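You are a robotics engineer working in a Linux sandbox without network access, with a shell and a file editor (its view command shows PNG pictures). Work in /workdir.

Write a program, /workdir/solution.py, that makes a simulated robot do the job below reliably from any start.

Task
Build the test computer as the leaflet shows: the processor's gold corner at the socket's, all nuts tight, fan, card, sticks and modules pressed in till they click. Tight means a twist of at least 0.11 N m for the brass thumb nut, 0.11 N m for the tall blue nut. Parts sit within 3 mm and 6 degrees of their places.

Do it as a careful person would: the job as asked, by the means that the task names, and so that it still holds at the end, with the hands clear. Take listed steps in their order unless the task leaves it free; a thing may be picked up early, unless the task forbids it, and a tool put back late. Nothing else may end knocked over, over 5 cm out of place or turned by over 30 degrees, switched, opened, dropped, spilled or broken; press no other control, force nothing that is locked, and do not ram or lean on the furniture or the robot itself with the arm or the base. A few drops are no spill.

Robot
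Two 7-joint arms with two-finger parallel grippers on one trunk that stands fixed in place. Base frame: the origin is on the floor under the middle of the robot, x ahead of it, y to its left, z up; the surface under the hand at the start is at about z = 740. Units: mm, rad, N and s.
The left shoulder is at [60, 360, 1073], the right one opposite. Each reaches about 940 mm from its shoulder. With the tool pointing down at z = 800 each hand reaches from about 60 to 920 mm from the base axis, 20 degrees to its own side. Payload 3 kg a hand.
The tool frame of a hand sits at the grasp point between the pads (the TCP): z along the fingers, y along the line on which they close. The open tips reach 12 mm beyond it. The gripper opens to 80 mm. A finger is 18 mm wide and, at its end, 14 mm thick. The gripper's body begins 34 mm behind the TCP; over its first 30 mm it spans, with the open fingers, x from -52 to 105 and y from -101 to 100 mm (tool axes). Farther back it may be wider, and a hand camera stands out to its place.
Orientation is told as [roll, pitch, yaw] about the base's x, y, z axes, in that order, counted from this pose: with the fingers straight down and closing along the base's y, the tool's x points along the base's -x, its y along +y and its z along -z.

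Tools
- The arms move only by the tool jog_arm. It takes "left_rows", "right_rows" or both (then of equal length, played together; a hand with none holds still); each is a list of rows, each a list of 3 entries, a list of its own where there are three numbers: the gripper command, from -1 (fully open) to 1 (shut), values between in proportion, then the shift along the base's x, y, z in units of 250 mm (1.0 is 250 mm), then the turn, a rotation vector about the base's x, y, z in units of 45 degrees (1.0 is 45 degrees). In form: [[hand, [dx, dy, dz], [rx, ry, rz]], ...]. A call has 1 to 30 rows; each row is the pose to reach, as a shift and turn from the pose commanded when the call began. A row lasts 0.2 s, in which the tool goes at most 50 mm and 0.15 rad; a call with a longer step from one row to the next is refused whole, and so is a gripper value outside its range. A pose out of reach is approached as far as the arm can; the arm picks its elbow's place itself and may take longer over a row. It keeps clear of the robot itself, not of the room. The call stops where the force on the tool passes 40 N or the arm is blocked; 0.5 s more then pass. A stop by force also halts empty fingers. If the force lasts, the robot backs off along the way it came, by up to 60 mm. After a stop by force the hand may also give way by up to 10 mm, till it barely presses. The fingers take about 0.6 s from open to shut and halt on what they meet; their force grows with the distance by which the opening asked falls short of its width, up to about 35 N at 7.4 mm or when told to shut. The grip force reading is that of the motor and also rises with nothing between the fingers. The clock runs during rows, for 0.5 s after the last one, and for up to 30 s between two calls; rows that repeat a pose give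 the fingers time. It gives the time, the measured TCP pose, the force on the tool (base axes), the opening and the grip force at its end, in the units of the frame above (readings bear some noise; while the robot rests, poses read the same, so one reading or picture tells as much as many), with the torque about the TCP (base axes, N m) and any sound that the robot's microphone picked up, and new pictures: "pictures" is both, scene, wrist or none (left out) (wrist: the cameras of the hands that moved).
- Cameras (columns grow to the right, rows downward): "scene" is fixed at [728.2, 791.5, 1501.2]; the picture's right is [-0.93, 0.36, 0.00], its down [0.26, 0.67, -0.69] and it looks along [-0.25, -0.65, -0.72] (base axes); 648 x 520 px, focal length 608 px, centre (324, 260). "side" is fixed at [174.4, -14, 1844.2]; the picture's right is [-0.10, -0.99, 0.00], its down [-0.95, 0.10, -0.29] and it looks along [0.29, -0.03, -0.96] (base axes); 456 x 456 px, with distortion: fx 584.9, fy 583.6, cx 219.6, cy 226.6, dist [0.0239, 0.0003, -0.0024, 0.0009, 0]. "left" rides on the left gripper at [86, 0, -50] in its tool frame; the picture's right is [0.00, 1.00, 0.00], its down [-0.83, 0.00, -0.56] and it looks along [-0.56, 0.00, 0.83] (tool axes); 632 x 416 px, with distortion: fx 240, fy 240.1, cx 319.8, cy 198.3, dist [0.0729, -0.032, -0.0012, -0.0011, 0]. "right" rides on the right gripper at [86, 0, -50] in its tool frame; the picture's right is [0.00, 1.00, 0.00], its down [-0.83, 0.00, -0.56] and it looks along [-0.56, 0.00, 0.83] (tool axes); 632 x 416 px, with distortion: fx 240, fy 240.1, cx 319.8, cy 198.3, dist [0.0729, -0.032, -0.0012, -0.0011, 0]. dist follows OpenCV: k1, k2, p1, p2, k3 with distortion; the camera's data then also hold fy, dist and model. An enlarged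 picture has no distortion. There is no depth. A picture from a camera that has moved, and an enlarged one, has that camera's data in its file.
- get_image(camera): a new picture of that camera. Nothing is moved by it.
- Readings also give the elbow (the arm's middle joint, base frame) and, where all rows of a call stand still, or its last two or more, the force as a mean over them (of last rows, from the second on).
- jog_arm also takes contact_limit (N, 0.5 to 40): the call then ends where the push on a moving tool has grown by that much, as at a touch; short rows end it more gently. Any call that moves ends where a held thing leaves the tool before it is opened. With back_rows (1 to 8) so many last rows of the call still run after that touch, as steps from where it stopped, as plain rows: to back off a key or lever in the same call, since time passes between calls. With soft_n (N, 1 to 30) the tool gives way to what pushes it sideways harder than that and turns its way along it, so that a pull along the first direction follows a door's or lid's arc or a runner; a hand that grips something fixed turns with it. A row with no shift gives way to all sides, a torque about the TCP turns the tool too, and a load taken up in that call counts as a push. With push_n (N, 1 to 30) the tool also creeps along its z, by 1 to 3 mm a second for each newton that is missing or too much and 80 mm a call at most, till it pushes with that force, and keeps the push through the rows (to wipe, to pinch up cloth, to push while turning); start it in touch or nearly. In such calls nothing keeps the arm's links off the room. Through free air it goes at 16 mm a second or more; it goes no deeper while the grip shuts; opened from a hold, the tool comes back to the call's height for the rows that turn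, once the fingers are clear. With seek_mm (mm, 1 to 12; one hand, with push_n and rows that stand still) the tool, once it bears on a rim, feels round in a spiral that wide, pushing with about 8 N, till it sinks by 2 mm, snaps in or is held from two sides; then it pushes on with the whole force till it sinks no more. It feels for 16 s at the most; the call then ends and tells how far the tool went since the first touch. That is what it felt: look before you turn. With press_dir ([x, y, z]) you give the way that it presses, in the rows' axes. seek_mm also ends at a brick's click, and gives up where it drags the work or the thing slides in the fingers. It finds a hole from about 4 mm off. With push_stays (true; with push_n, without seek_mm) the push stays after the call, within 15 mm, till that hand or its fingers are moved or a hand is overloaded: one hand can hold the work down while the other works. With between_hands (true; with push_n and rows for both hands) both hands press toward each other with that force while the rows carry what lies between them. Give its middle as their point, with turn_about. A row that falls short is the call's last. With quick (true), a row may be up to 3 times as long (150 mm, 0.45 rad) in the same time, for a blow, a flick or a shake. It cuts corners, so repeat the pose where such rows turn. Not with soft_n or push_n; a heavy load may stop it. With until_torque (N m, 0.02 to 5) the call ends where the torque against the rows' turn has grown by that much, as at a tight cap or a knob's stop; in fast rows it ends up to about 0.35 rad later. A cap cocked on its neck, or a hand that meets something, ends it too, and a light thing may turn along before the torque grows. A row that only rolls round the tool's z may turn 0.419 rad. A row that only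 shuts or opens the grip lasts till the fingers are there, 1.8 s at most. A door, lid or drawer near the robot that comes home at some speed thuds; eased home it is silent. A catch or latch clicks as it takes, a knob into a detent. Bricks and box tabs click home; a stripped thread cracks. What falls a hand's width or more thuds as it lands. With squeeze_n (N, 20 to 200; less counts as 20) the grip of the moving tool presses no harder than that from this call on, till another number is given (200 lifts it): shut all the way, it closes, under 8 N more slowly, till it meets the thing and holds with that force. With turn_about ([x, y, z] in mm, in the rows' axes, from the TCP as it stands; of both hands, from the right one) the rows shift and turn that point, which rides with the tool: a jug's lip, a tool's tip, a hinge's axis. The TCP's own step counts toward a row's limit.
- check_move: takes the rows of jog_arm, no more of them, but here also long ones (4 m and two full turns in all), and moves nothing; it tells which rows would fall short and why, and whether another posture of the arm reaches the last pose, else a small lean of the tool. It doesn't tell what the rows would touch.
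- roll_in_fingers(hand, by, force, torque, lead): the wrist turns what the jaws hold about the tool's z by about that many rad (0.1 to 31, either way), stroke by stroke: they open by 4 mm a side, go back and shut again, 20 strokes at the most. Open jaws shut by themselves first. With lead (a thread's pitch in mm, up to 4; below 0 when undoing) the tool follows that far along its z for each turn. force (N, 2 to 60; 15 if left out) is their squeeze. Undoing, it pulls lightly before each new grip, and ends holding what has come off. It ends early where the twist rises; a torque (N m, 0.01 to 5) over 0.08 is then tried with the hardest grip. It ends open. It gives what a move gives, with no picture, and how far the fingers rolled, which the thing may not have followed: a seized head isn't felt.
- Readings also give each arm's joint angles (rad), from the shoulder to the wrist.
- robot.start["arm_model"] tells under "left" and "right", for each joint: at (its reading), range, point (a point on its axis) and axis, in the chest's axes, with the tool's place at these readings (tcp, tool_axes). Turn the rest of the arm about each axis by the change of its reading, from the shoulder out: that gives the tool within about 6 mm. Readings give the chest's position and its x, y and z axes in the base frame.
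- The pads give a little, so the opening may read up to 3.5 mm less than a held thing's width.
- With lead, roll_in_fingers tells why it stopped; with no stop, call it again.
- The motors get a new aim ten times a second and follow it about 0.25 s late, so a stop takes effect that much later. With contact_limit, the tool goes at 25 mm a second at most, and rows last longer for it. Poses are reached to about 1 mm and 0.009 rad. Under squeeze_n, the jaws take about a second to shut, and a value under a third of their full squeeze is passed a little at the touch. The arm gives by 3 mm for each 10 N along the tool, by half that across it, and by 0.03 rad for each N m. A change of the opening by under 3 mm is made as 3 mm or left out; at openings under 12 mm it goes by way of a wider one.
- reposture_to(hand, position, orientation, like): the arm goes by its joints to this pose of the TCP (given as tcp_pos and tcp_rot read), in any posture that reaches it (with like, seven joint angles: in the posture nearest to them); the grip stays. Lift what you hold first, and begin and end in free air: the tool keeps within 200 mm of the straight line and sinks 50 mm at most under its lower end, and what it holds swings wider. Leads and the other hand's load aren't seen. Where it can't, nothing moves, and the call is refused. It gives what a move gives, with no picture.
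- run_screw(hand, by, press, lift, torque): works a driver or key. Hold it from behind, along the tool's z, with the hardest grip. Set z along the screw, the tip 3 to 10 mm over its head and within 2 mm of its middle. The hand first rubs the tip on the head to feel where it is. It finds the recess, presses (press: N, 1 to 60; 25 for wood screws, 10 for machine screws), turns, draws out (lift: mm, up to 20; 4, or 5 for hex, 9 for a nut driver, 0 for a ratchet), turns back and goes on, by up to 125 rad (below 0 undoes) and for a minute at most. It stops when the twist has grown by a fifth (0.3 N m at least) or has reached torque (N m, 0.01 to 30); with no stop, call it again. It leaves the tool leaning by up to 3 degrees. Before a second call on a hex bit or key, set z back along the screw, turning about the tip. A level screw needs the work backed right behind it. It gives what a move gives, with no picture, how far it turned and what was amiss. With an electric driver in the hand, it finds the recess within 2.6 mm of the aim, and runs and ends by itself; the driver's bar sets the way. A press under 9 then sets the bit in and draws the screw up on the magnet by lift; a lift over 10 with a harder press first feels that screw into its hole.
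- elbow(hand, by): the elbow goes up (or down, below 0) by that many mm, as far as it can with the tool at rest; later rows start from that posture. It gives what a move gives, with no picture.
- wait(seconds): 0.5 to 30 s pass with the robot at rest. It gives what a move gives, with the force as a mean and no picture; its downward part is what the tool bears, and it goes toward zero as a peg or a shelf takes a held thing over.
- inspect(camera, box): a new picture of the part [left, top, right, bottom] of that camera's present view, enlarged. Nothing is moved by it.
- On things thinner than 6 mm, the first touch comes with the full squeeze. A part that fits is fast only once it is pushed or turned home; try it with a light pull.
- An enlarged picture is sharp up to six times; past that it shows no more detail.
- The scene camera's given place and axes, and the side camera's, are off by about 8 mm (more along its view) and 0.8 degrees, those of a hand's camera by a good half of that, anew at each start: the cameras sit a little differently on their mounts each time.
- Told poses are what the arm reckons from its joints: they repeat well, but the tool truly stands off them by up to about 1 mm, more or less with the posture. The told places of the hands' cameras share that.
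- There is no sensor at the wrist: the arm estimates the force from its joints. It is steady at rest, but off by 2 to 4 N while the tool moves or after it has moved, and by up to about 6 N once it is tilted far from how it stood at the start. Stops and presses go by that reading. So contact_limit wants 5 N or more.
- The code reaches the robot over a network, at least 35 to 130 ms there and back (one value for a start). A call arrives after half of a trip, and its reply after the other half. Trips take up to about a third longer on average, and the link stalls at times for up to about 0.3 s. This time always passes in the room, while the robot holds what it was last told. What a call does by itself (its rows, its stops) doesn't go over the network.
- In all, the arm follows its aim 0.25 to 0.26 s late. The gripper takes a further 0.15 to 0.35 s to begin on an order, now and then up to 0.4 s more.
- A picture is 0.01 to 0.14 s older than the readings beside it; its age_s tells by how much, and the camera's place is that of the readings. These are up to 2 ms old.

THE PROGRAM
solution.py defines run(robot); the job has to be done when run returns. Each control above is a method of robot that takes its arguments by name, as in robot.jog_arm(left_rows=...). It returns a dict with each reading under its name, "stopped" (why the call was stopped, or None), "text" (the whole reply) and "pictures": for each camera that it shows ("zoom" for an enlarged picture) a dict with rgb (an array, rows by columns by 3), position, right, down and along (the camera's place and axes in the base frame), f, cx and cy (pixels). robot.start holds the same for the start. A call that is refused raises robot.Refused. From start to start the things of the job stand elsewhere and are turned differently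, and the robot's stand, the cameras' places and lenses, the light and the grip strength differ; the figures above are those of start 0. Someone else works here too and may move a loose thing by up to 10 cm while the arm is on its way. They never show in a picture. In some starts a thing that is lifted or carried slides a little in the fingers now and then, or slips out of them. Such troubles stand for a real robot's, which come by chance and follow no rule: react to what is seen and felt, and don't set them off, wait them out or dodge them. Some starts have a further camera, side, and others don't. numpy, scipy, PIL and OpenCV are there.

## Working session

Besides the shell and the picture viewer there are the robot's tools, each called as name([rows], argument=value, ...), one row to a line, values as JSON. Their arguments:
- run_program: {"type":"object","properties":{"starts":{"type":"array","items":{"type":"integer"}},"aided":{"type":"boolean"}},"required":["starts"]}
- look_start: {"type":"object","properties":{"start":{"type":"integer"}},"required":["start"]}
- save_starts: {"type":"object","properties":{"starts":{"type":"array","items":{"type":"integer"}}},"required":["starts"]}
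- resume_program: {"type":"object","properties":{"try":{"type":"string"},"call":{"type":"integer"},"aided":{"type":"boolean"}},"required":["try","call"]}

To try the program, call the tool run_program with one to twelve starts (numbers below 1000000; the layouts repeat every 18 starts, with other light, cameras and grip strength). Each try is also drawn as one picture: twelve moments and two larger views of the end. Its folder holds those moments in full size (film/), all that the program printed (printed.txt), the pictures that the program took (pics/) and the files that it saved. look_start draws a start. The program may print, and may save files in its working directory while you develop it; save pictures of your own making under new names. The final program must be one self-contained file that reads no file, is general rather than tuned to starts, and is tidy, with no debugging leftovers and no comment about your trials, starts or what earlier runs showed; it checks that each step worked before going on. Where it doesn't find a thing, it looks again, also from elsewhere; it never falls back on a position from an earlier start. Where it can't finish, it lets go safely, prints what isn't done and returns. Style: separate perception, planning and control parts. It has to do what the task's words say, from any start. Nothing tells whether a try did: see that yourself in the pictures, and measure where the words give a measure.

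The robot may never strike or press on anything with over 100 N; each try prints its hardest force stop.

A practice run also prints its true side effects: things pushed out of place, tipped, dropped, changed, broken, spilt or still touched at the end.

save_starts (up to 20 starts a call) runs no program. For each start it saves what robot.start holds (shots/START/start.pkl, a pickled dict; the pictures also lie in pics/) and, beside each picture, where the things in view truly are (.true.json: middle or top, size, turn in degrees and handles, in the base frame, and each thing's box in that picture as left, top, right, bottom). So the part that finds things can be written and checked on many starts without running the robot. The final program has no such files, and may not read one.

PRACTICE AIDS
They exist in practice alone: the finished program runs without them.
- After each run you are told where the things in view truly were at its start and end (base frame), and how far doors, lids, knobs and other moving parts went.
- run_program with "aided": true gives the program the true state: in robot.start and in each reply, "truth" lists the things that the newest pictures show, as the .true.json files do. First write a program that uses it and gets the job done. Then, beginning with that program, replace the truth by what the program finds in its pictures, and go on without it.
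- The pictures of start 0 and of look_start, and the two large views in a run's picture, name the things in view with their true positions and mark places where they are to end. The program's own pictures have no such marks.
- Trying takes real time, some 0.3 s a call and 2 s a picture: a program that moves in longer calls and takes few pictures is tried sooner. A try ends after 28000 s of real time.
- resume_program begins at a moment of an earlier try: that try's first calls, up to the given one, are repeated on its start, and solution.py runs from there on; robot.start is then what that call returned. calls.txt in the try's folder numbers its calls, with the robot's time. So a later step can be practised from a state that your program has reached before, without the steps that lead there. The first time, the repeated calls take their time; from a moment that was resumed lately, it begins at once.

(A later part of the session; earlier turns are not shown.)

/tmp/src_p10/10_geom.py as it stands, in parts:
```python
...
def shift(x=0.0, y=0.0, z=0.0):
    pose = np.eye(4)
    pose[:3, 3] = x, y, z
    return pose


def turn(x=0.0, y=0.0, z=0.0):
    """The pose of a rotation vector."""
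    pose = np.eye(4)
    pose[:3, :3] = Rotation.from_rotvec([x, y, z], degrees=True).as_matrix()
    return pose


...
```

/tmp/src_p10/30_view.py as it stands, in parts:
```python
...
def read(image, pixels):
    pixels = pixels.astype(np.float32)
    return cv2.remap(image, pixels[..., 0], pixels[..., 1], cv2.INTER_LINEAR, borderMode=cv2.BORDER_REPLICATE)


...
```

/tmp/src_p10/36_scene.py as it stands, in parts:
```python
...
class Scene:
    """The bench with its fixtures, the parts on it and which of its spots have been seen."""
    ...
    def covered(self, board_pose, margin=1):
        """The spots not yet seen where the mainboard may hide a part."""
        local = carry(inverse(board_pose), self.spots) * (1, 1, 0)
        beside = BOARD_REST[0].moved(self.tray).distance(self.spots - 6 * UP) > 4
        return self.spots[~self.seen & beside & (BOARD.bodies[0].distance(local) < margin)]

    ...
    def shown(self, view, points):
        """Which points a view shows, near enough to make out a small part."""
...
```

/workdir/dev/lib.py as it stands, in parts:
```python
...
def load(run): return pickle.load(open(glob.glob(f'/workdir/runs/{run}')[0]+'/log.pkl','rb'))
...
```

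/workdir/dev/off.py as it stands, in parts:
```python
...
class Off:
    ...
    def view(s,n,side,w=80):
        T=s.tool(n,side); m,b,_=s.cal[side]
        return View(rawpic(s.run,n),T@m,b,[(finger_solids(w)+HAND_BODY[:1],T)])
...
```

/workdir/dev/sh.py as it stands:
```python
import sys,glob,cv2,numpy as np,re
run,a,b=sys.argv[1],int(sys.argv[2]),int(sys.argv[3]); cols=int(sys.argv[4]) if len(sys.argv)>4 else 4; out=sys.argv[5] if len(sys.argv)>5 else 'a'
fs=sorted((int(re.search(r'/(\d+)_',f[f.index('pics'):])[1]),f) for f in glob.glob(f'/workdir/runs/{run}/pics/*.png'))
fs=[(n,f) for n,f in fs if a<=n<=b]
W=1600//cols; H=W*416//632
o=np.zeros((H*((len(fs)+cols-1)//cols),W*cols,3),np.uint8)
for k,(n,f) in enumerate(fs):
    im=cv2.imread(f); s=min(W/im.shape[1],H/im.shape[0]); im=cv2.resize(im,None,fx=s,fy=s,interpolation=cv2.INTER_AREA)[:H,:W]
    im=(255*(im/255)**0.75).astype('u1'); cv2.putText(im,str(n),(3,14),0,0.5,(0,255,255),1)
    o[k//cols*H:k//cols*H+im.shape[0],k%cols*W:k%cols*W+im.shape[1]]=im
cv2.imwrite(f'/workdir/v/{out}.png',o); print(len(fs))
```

View /workdir/v/a.png

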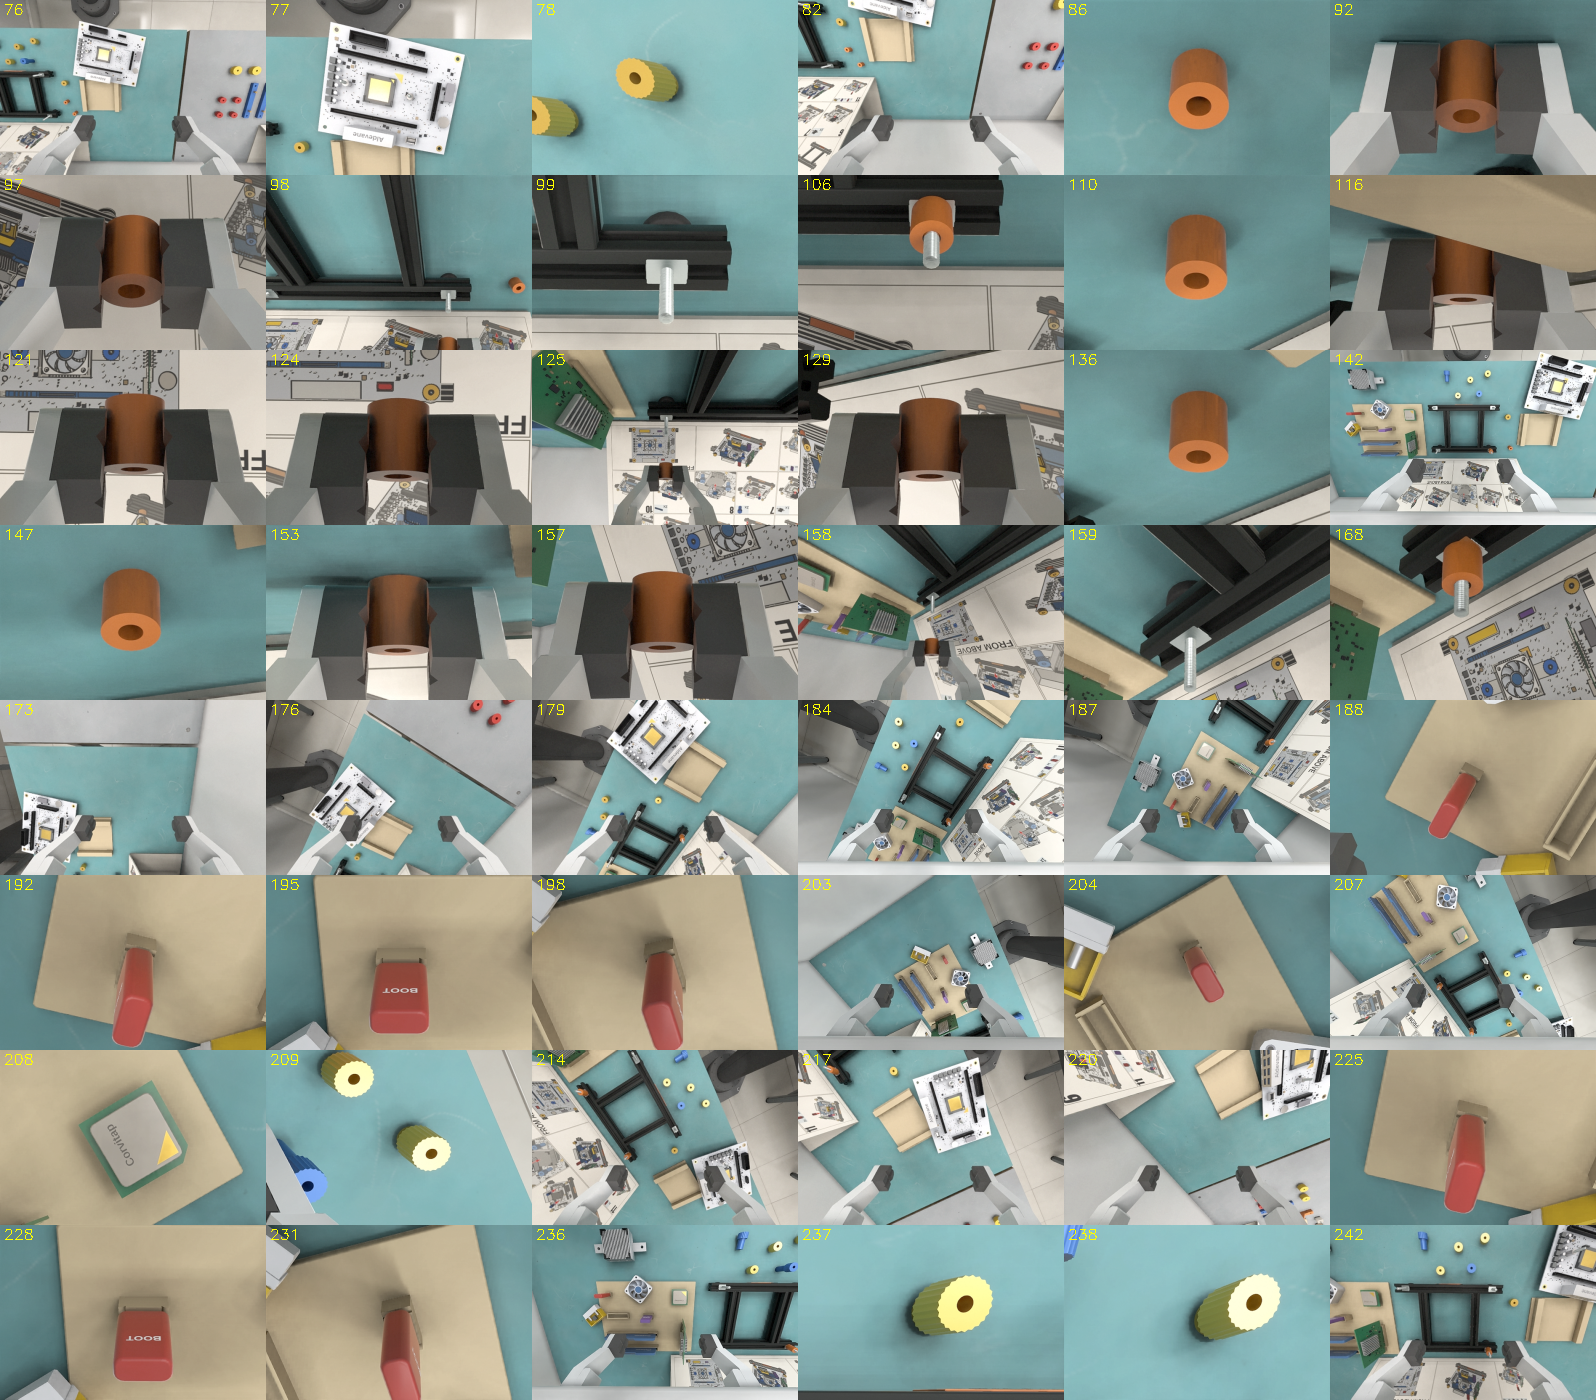

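View /workdir/v/b.png

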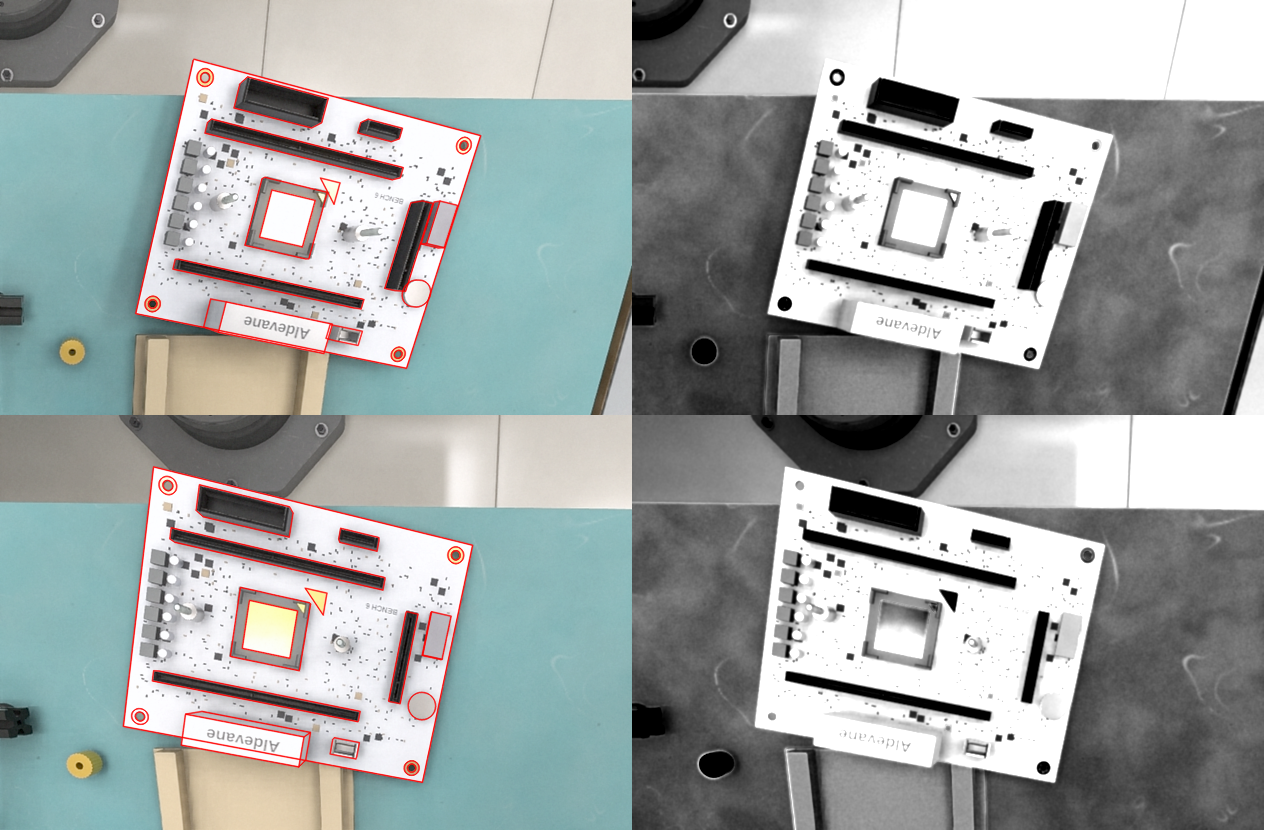

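```bash
cd /workdir; cat > dev/t41.py <<'E'
exec(open('/workdir/dev/off.py').read())
o=Off('053_start285'); tray,lf=pickle.load(open('/tmp/s285.pkl','rb')); sc=Scene(tray,lf)
B=shift(537.01,300.63,754.02)@turn(-3.97,-3.86,-11.21)
print(len(sc.covered(B)))
for n,s in ((35,'right'),(56,'right'),(70,'left')):
    sc.seen|=sc.shown(o.view(n,s),sc.spots); print(n,len(sc.covered(B)))
E
python3 dev/t41.py; cat runs/053_start288/printed.txt | cut -c1-200;  ls runs/053_start288/pics | grep png | cut -d_ -f1 | sort -n | tr '\n' ' '
```

```text
156
35 156
56 100
70 0
Trouble: the brass nut is not in its place.
Trouble: the brass nut does not go in.
Trouble: the brass nut does not go in.
Trouble: the brass nut does not go in.
Trouble: the brass nut slipped out of the fingers.
Trouble: the brass nut does not go in.
Trouble: the brass nut does not go in.
Trouble: the brass nut does not go in.
Trouble: the brass nut does not go in.
Trouble: the brass nut does not go in.
Trouble: the brass nut does not go in.
Trouble: the brass nut does not go in.
Stopped: the brass nut does not get to its place.
Not done: brass nut, brass nut, brass nut, brass nut, processor, heat sink, blue nut, blue nut, fan, memory stick, memory stick, network card, red module, purple module, yellow module
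000 000 000 000 004 008 009 014 017 018 022 023 026 030 035 036 037 038 039 041 042 043 044 045 046 047 048 049 050 051 052 053 057 058 059 060 061 062 063 065 066 071 072 073 077 080 085 091 096 097 098 105 109 115 120 121 122 129 133 138 143 144 145 152 156 161 166 172 176 177 178 181 187 192 193 194 200 204 207 212 217 223 228 233 238 239 240 247 251 252 253 254 255 256 260 261 262 265 266 267 270 275 279 284 289 294 295 296 304 305 306 314 315 316 325 331 337 340 344 348 353 357 358 359 367 368 369 377 378 379 387 394 400 405 411 412 413 421 422 423 430 431 432 442 448 453 457 461 464 469 477 478 479 483 486 490 494 500 504 505 506 513 514 515 523 524 525 533 539 543 547 550 553 558 562 563 564 572 573 574 581 582 583 592 598 602 607 611 612 613 621 622 623 630 631 632 640 647 651 656 660 661 662 669 670 671 679 680 681 689 695 700 703 707 711 716 721 722 723 731 732 733 740 741 742 751 758 762 765 768 771 776 780 781 782 789 790 791 799 800 801 809 815 819 825 830 831 832 839 840 841 848 849 850 860 866 
```

View /workdir/runs/053_start288/film.png

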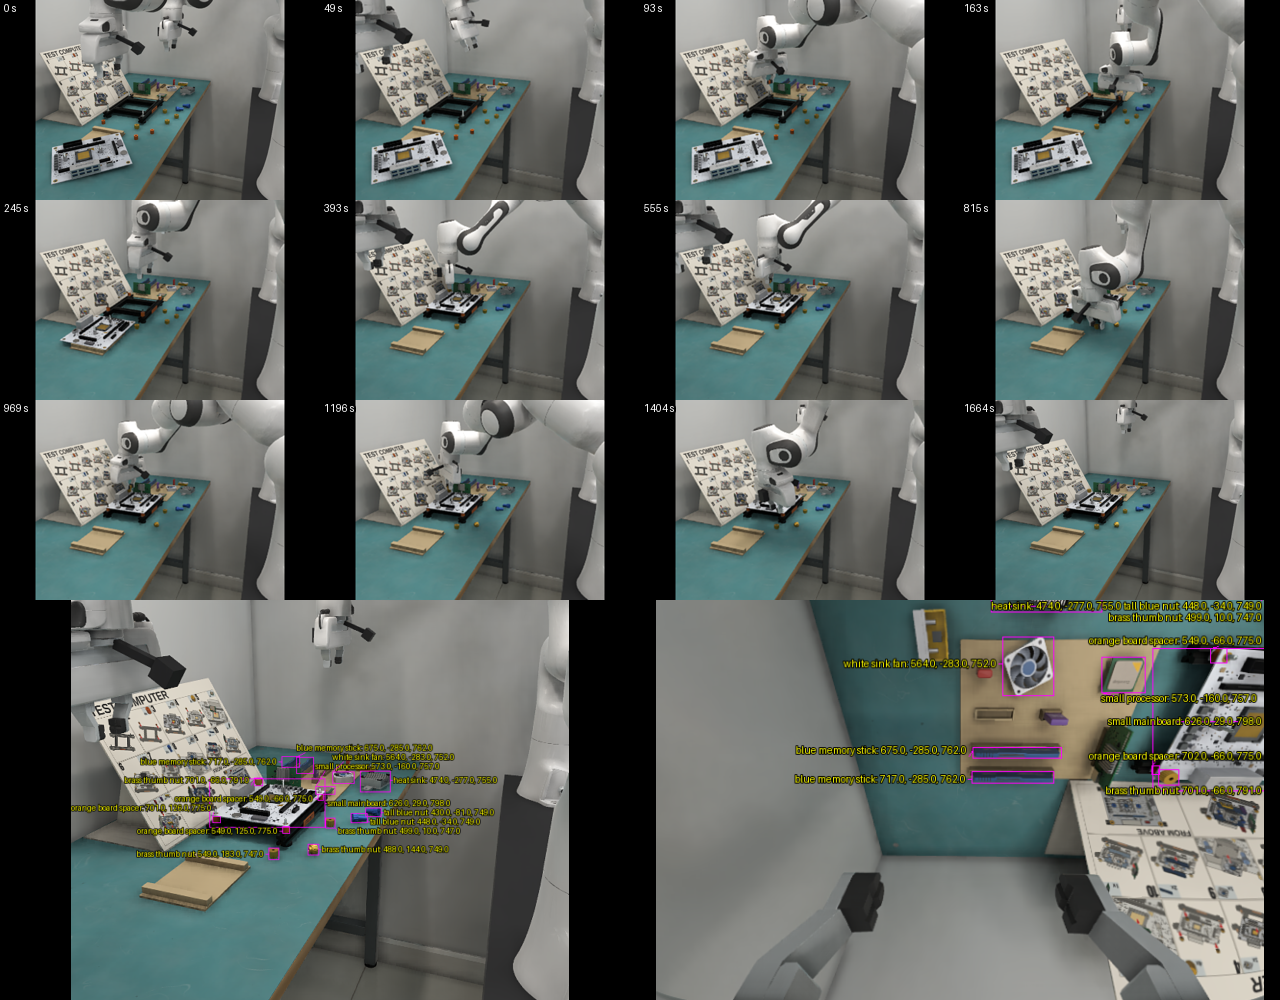

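```bash
cd /workdir; python3 dev/sh.py 053_start288 284 405 5 a; grep -n "" runs/053_start288/calls.txt | sed -n '255,360p' | cut -d: -f2- | tr '\n' ';'
```

```text
31
255 364.4 s inspect;256 365.9 s jog_arm;257 370.8 s jog_arm;258 372.0 s wait;259 372.1 s inspect;260 372.5 s inspect;261 372.8 s inspect;262 374.1 s jog_arm;263 375.3 s jog_arm;264 392.5 s jog_arm;265 393.8 s jog_arm;266 395.2 s jog_arm;267 396.4 s wait;268 396.5 s inspect;269 396.8 s inspect;270 397.1 s inspect;271 398.4 s jog_arm;272 399.5 s jog_arm;273 416.8 s jog_arm;274 418.0 s jog_arm;275 419.4 s jog_arm;276 420.6 s wait;277 420.8 s inspect;278 421.1 s inspect;279 421.4 s inspect;280 422.8 s jog_arm;281 423.9 s jog_arm;282 441.2 s jog_arm;283 442.4 s jog_arm;284 443.9 s jog_arm;285 448.6 s jog_arm;286 449.8 s wait;287 450.0 s inspect;288 451.2 s jog_arm;289 452.9 s jog_arm;290 454.6 s jog_arm;291 456.5 s jog_arm;292 457.8 s wait;293 457.9 s inspect;294 460.4 s jog_arm;295 465.8 s jog_arm;296 469.0 s jog_arm;297 470.2 s wait;298 470.4 s inspect;299 473.3 s jog_arm;300 474.5 s wait;301 474.6 s inspect;302 478.5 s jog_arm;303 482.7 s jog_arm;304 483.9 s wait;305 484.1 s inspect;306 491.9 s jog_arm;307 493.1 s wait;308 493.3 s inspect;309 495.3 s jog_arm;310 497.6 s jog_arm;311 499.2 s jog_arm;312 500.4 s wait;313 500.5 s inspect;314 502.0 s jog_arm;315 505.3 s jog_arm;316 506.5 s wait;317 506.6 s inspect;318 507.0 s inspect;319 507.2 s inspect;320 508.5 s jog_arm;321 509.7 s jog_arm;322 527.0 s jog_arm;323 528.2 s jog_arm;324 529.6 s jog_arm;325 530.8 s wait;326 531.0 s inspect;327 531.3 s inspect;328 531.6 s inspect;329 532.9 s jog_arm;330 534.0 s jog_arm;331 551.2 s jog_arm;332 552.4 s jog_arm;333 553.9 s jog_arm;334 555.1 s wait;335 555.2 s inspect;336 555.5 s inspect;337 555.8 s inspect;338 557.1 s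 jog_arm;339 558.3 s jog_arm;340 575.5 s jog_arm;341 576.8 s jog_arm;342 578.2 s jog_arm;343 581.4 s jog_arm;344 582.6 s wait;345 582.8 s inspect;346 584.0 s jog_arm;347 585.4 s jog_arm;348 587.1 s jog_arm;349 588.9 s jog_arm;350 590.1 s wait;351 590.2 s inspect;352 592.7 s jog_arm;353 600.4 s jog_arm;354 604.9 s reposture_to;355 607.5 s jog_arm;356 608.8 s wait;357 608.9 s inspect;358 610.2 s jog_arm;359 612.4 s jog_arm;360 614.0 s jog_arm;
```

```bash
cd /workdir; python3 dev/sh.py 053_start288 200 325 5 a; sed -n '185,256p' runs/053_start288/calls.txt | tr '\n' ';'
```

```text
39
185 258.4 s jog_arm;186 260.9 s jog_arm;187 262.1 s wait;188 262.2 s inspect;189 263.8 s jog_arm;190 266.0 s jog_arm;191 267.5 s jog_arm;192 269.5 s jog_arm;193 270.7 s wait;194 270.8 s inspect;195 279.9 s jog_arm;196 284.4 s jog_arm;197 285.6 s wait;198 285.7 s inspect;199 287.1 s jog_arm;200 289.3 s jog_arm;201 290.9 s jog_arm;202 292.1 s wait;203 292.3 s inspect;204 293.8 s jog_arm;205 297.2 s jog_arm;206 298.4 s wait;207 298.6 s inspect;208 298.9 s inspect;209 299.2 s inspect;210 300.5 s jog_arm;211 302.1 s jog_arm;212 306.0 s jog_arm;213 307.7 s jog_arm;214 309.5 s jog_arm;215 310.7 s wait;216 310.9 s inspect;217 314.8 s jog_arm;218 316.1 s wait;219 316.2 s inspect;220 316.5 s inspect;221 316.7 s inspect;222 316.9 s inspect;223 317.2 s inspect;224 317.4 s inspect;225 320.0 s jog_arm;226 321.9 s jog_arm;227 323.1 s wait;228 323.2 s inspect;229 323.4 s inspect;230 323.6 s inspect;231 326.6 s jog_arm;232 327.8 s wait;233 327.9 s inspect;234 328.1 s inspect;235 328.3 s inspect;236 330.0 s jog_arm;237 331.2 s wait;238 331.3 s inspect;239 332.2 s jog_arm;240 335.9 s jog_arm;241 337.1 s wait;242 337.2 s inspect;243 338.1 s jog_arm;244 341.8 s jog_arm;245 343.0 s wait;246 343.1 s inspect;247 352.7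 s jog_arm;248 356.6 s jog_arm;249 357.8 s wait;250 357.9 s inspect;251 359.2 s jog_arm;252 361.4 s jog_arm;253 363.1 s jog_arm;254 364.3 s wait;255 364.4 s inspect;256 365.9 s jog_arm;
```

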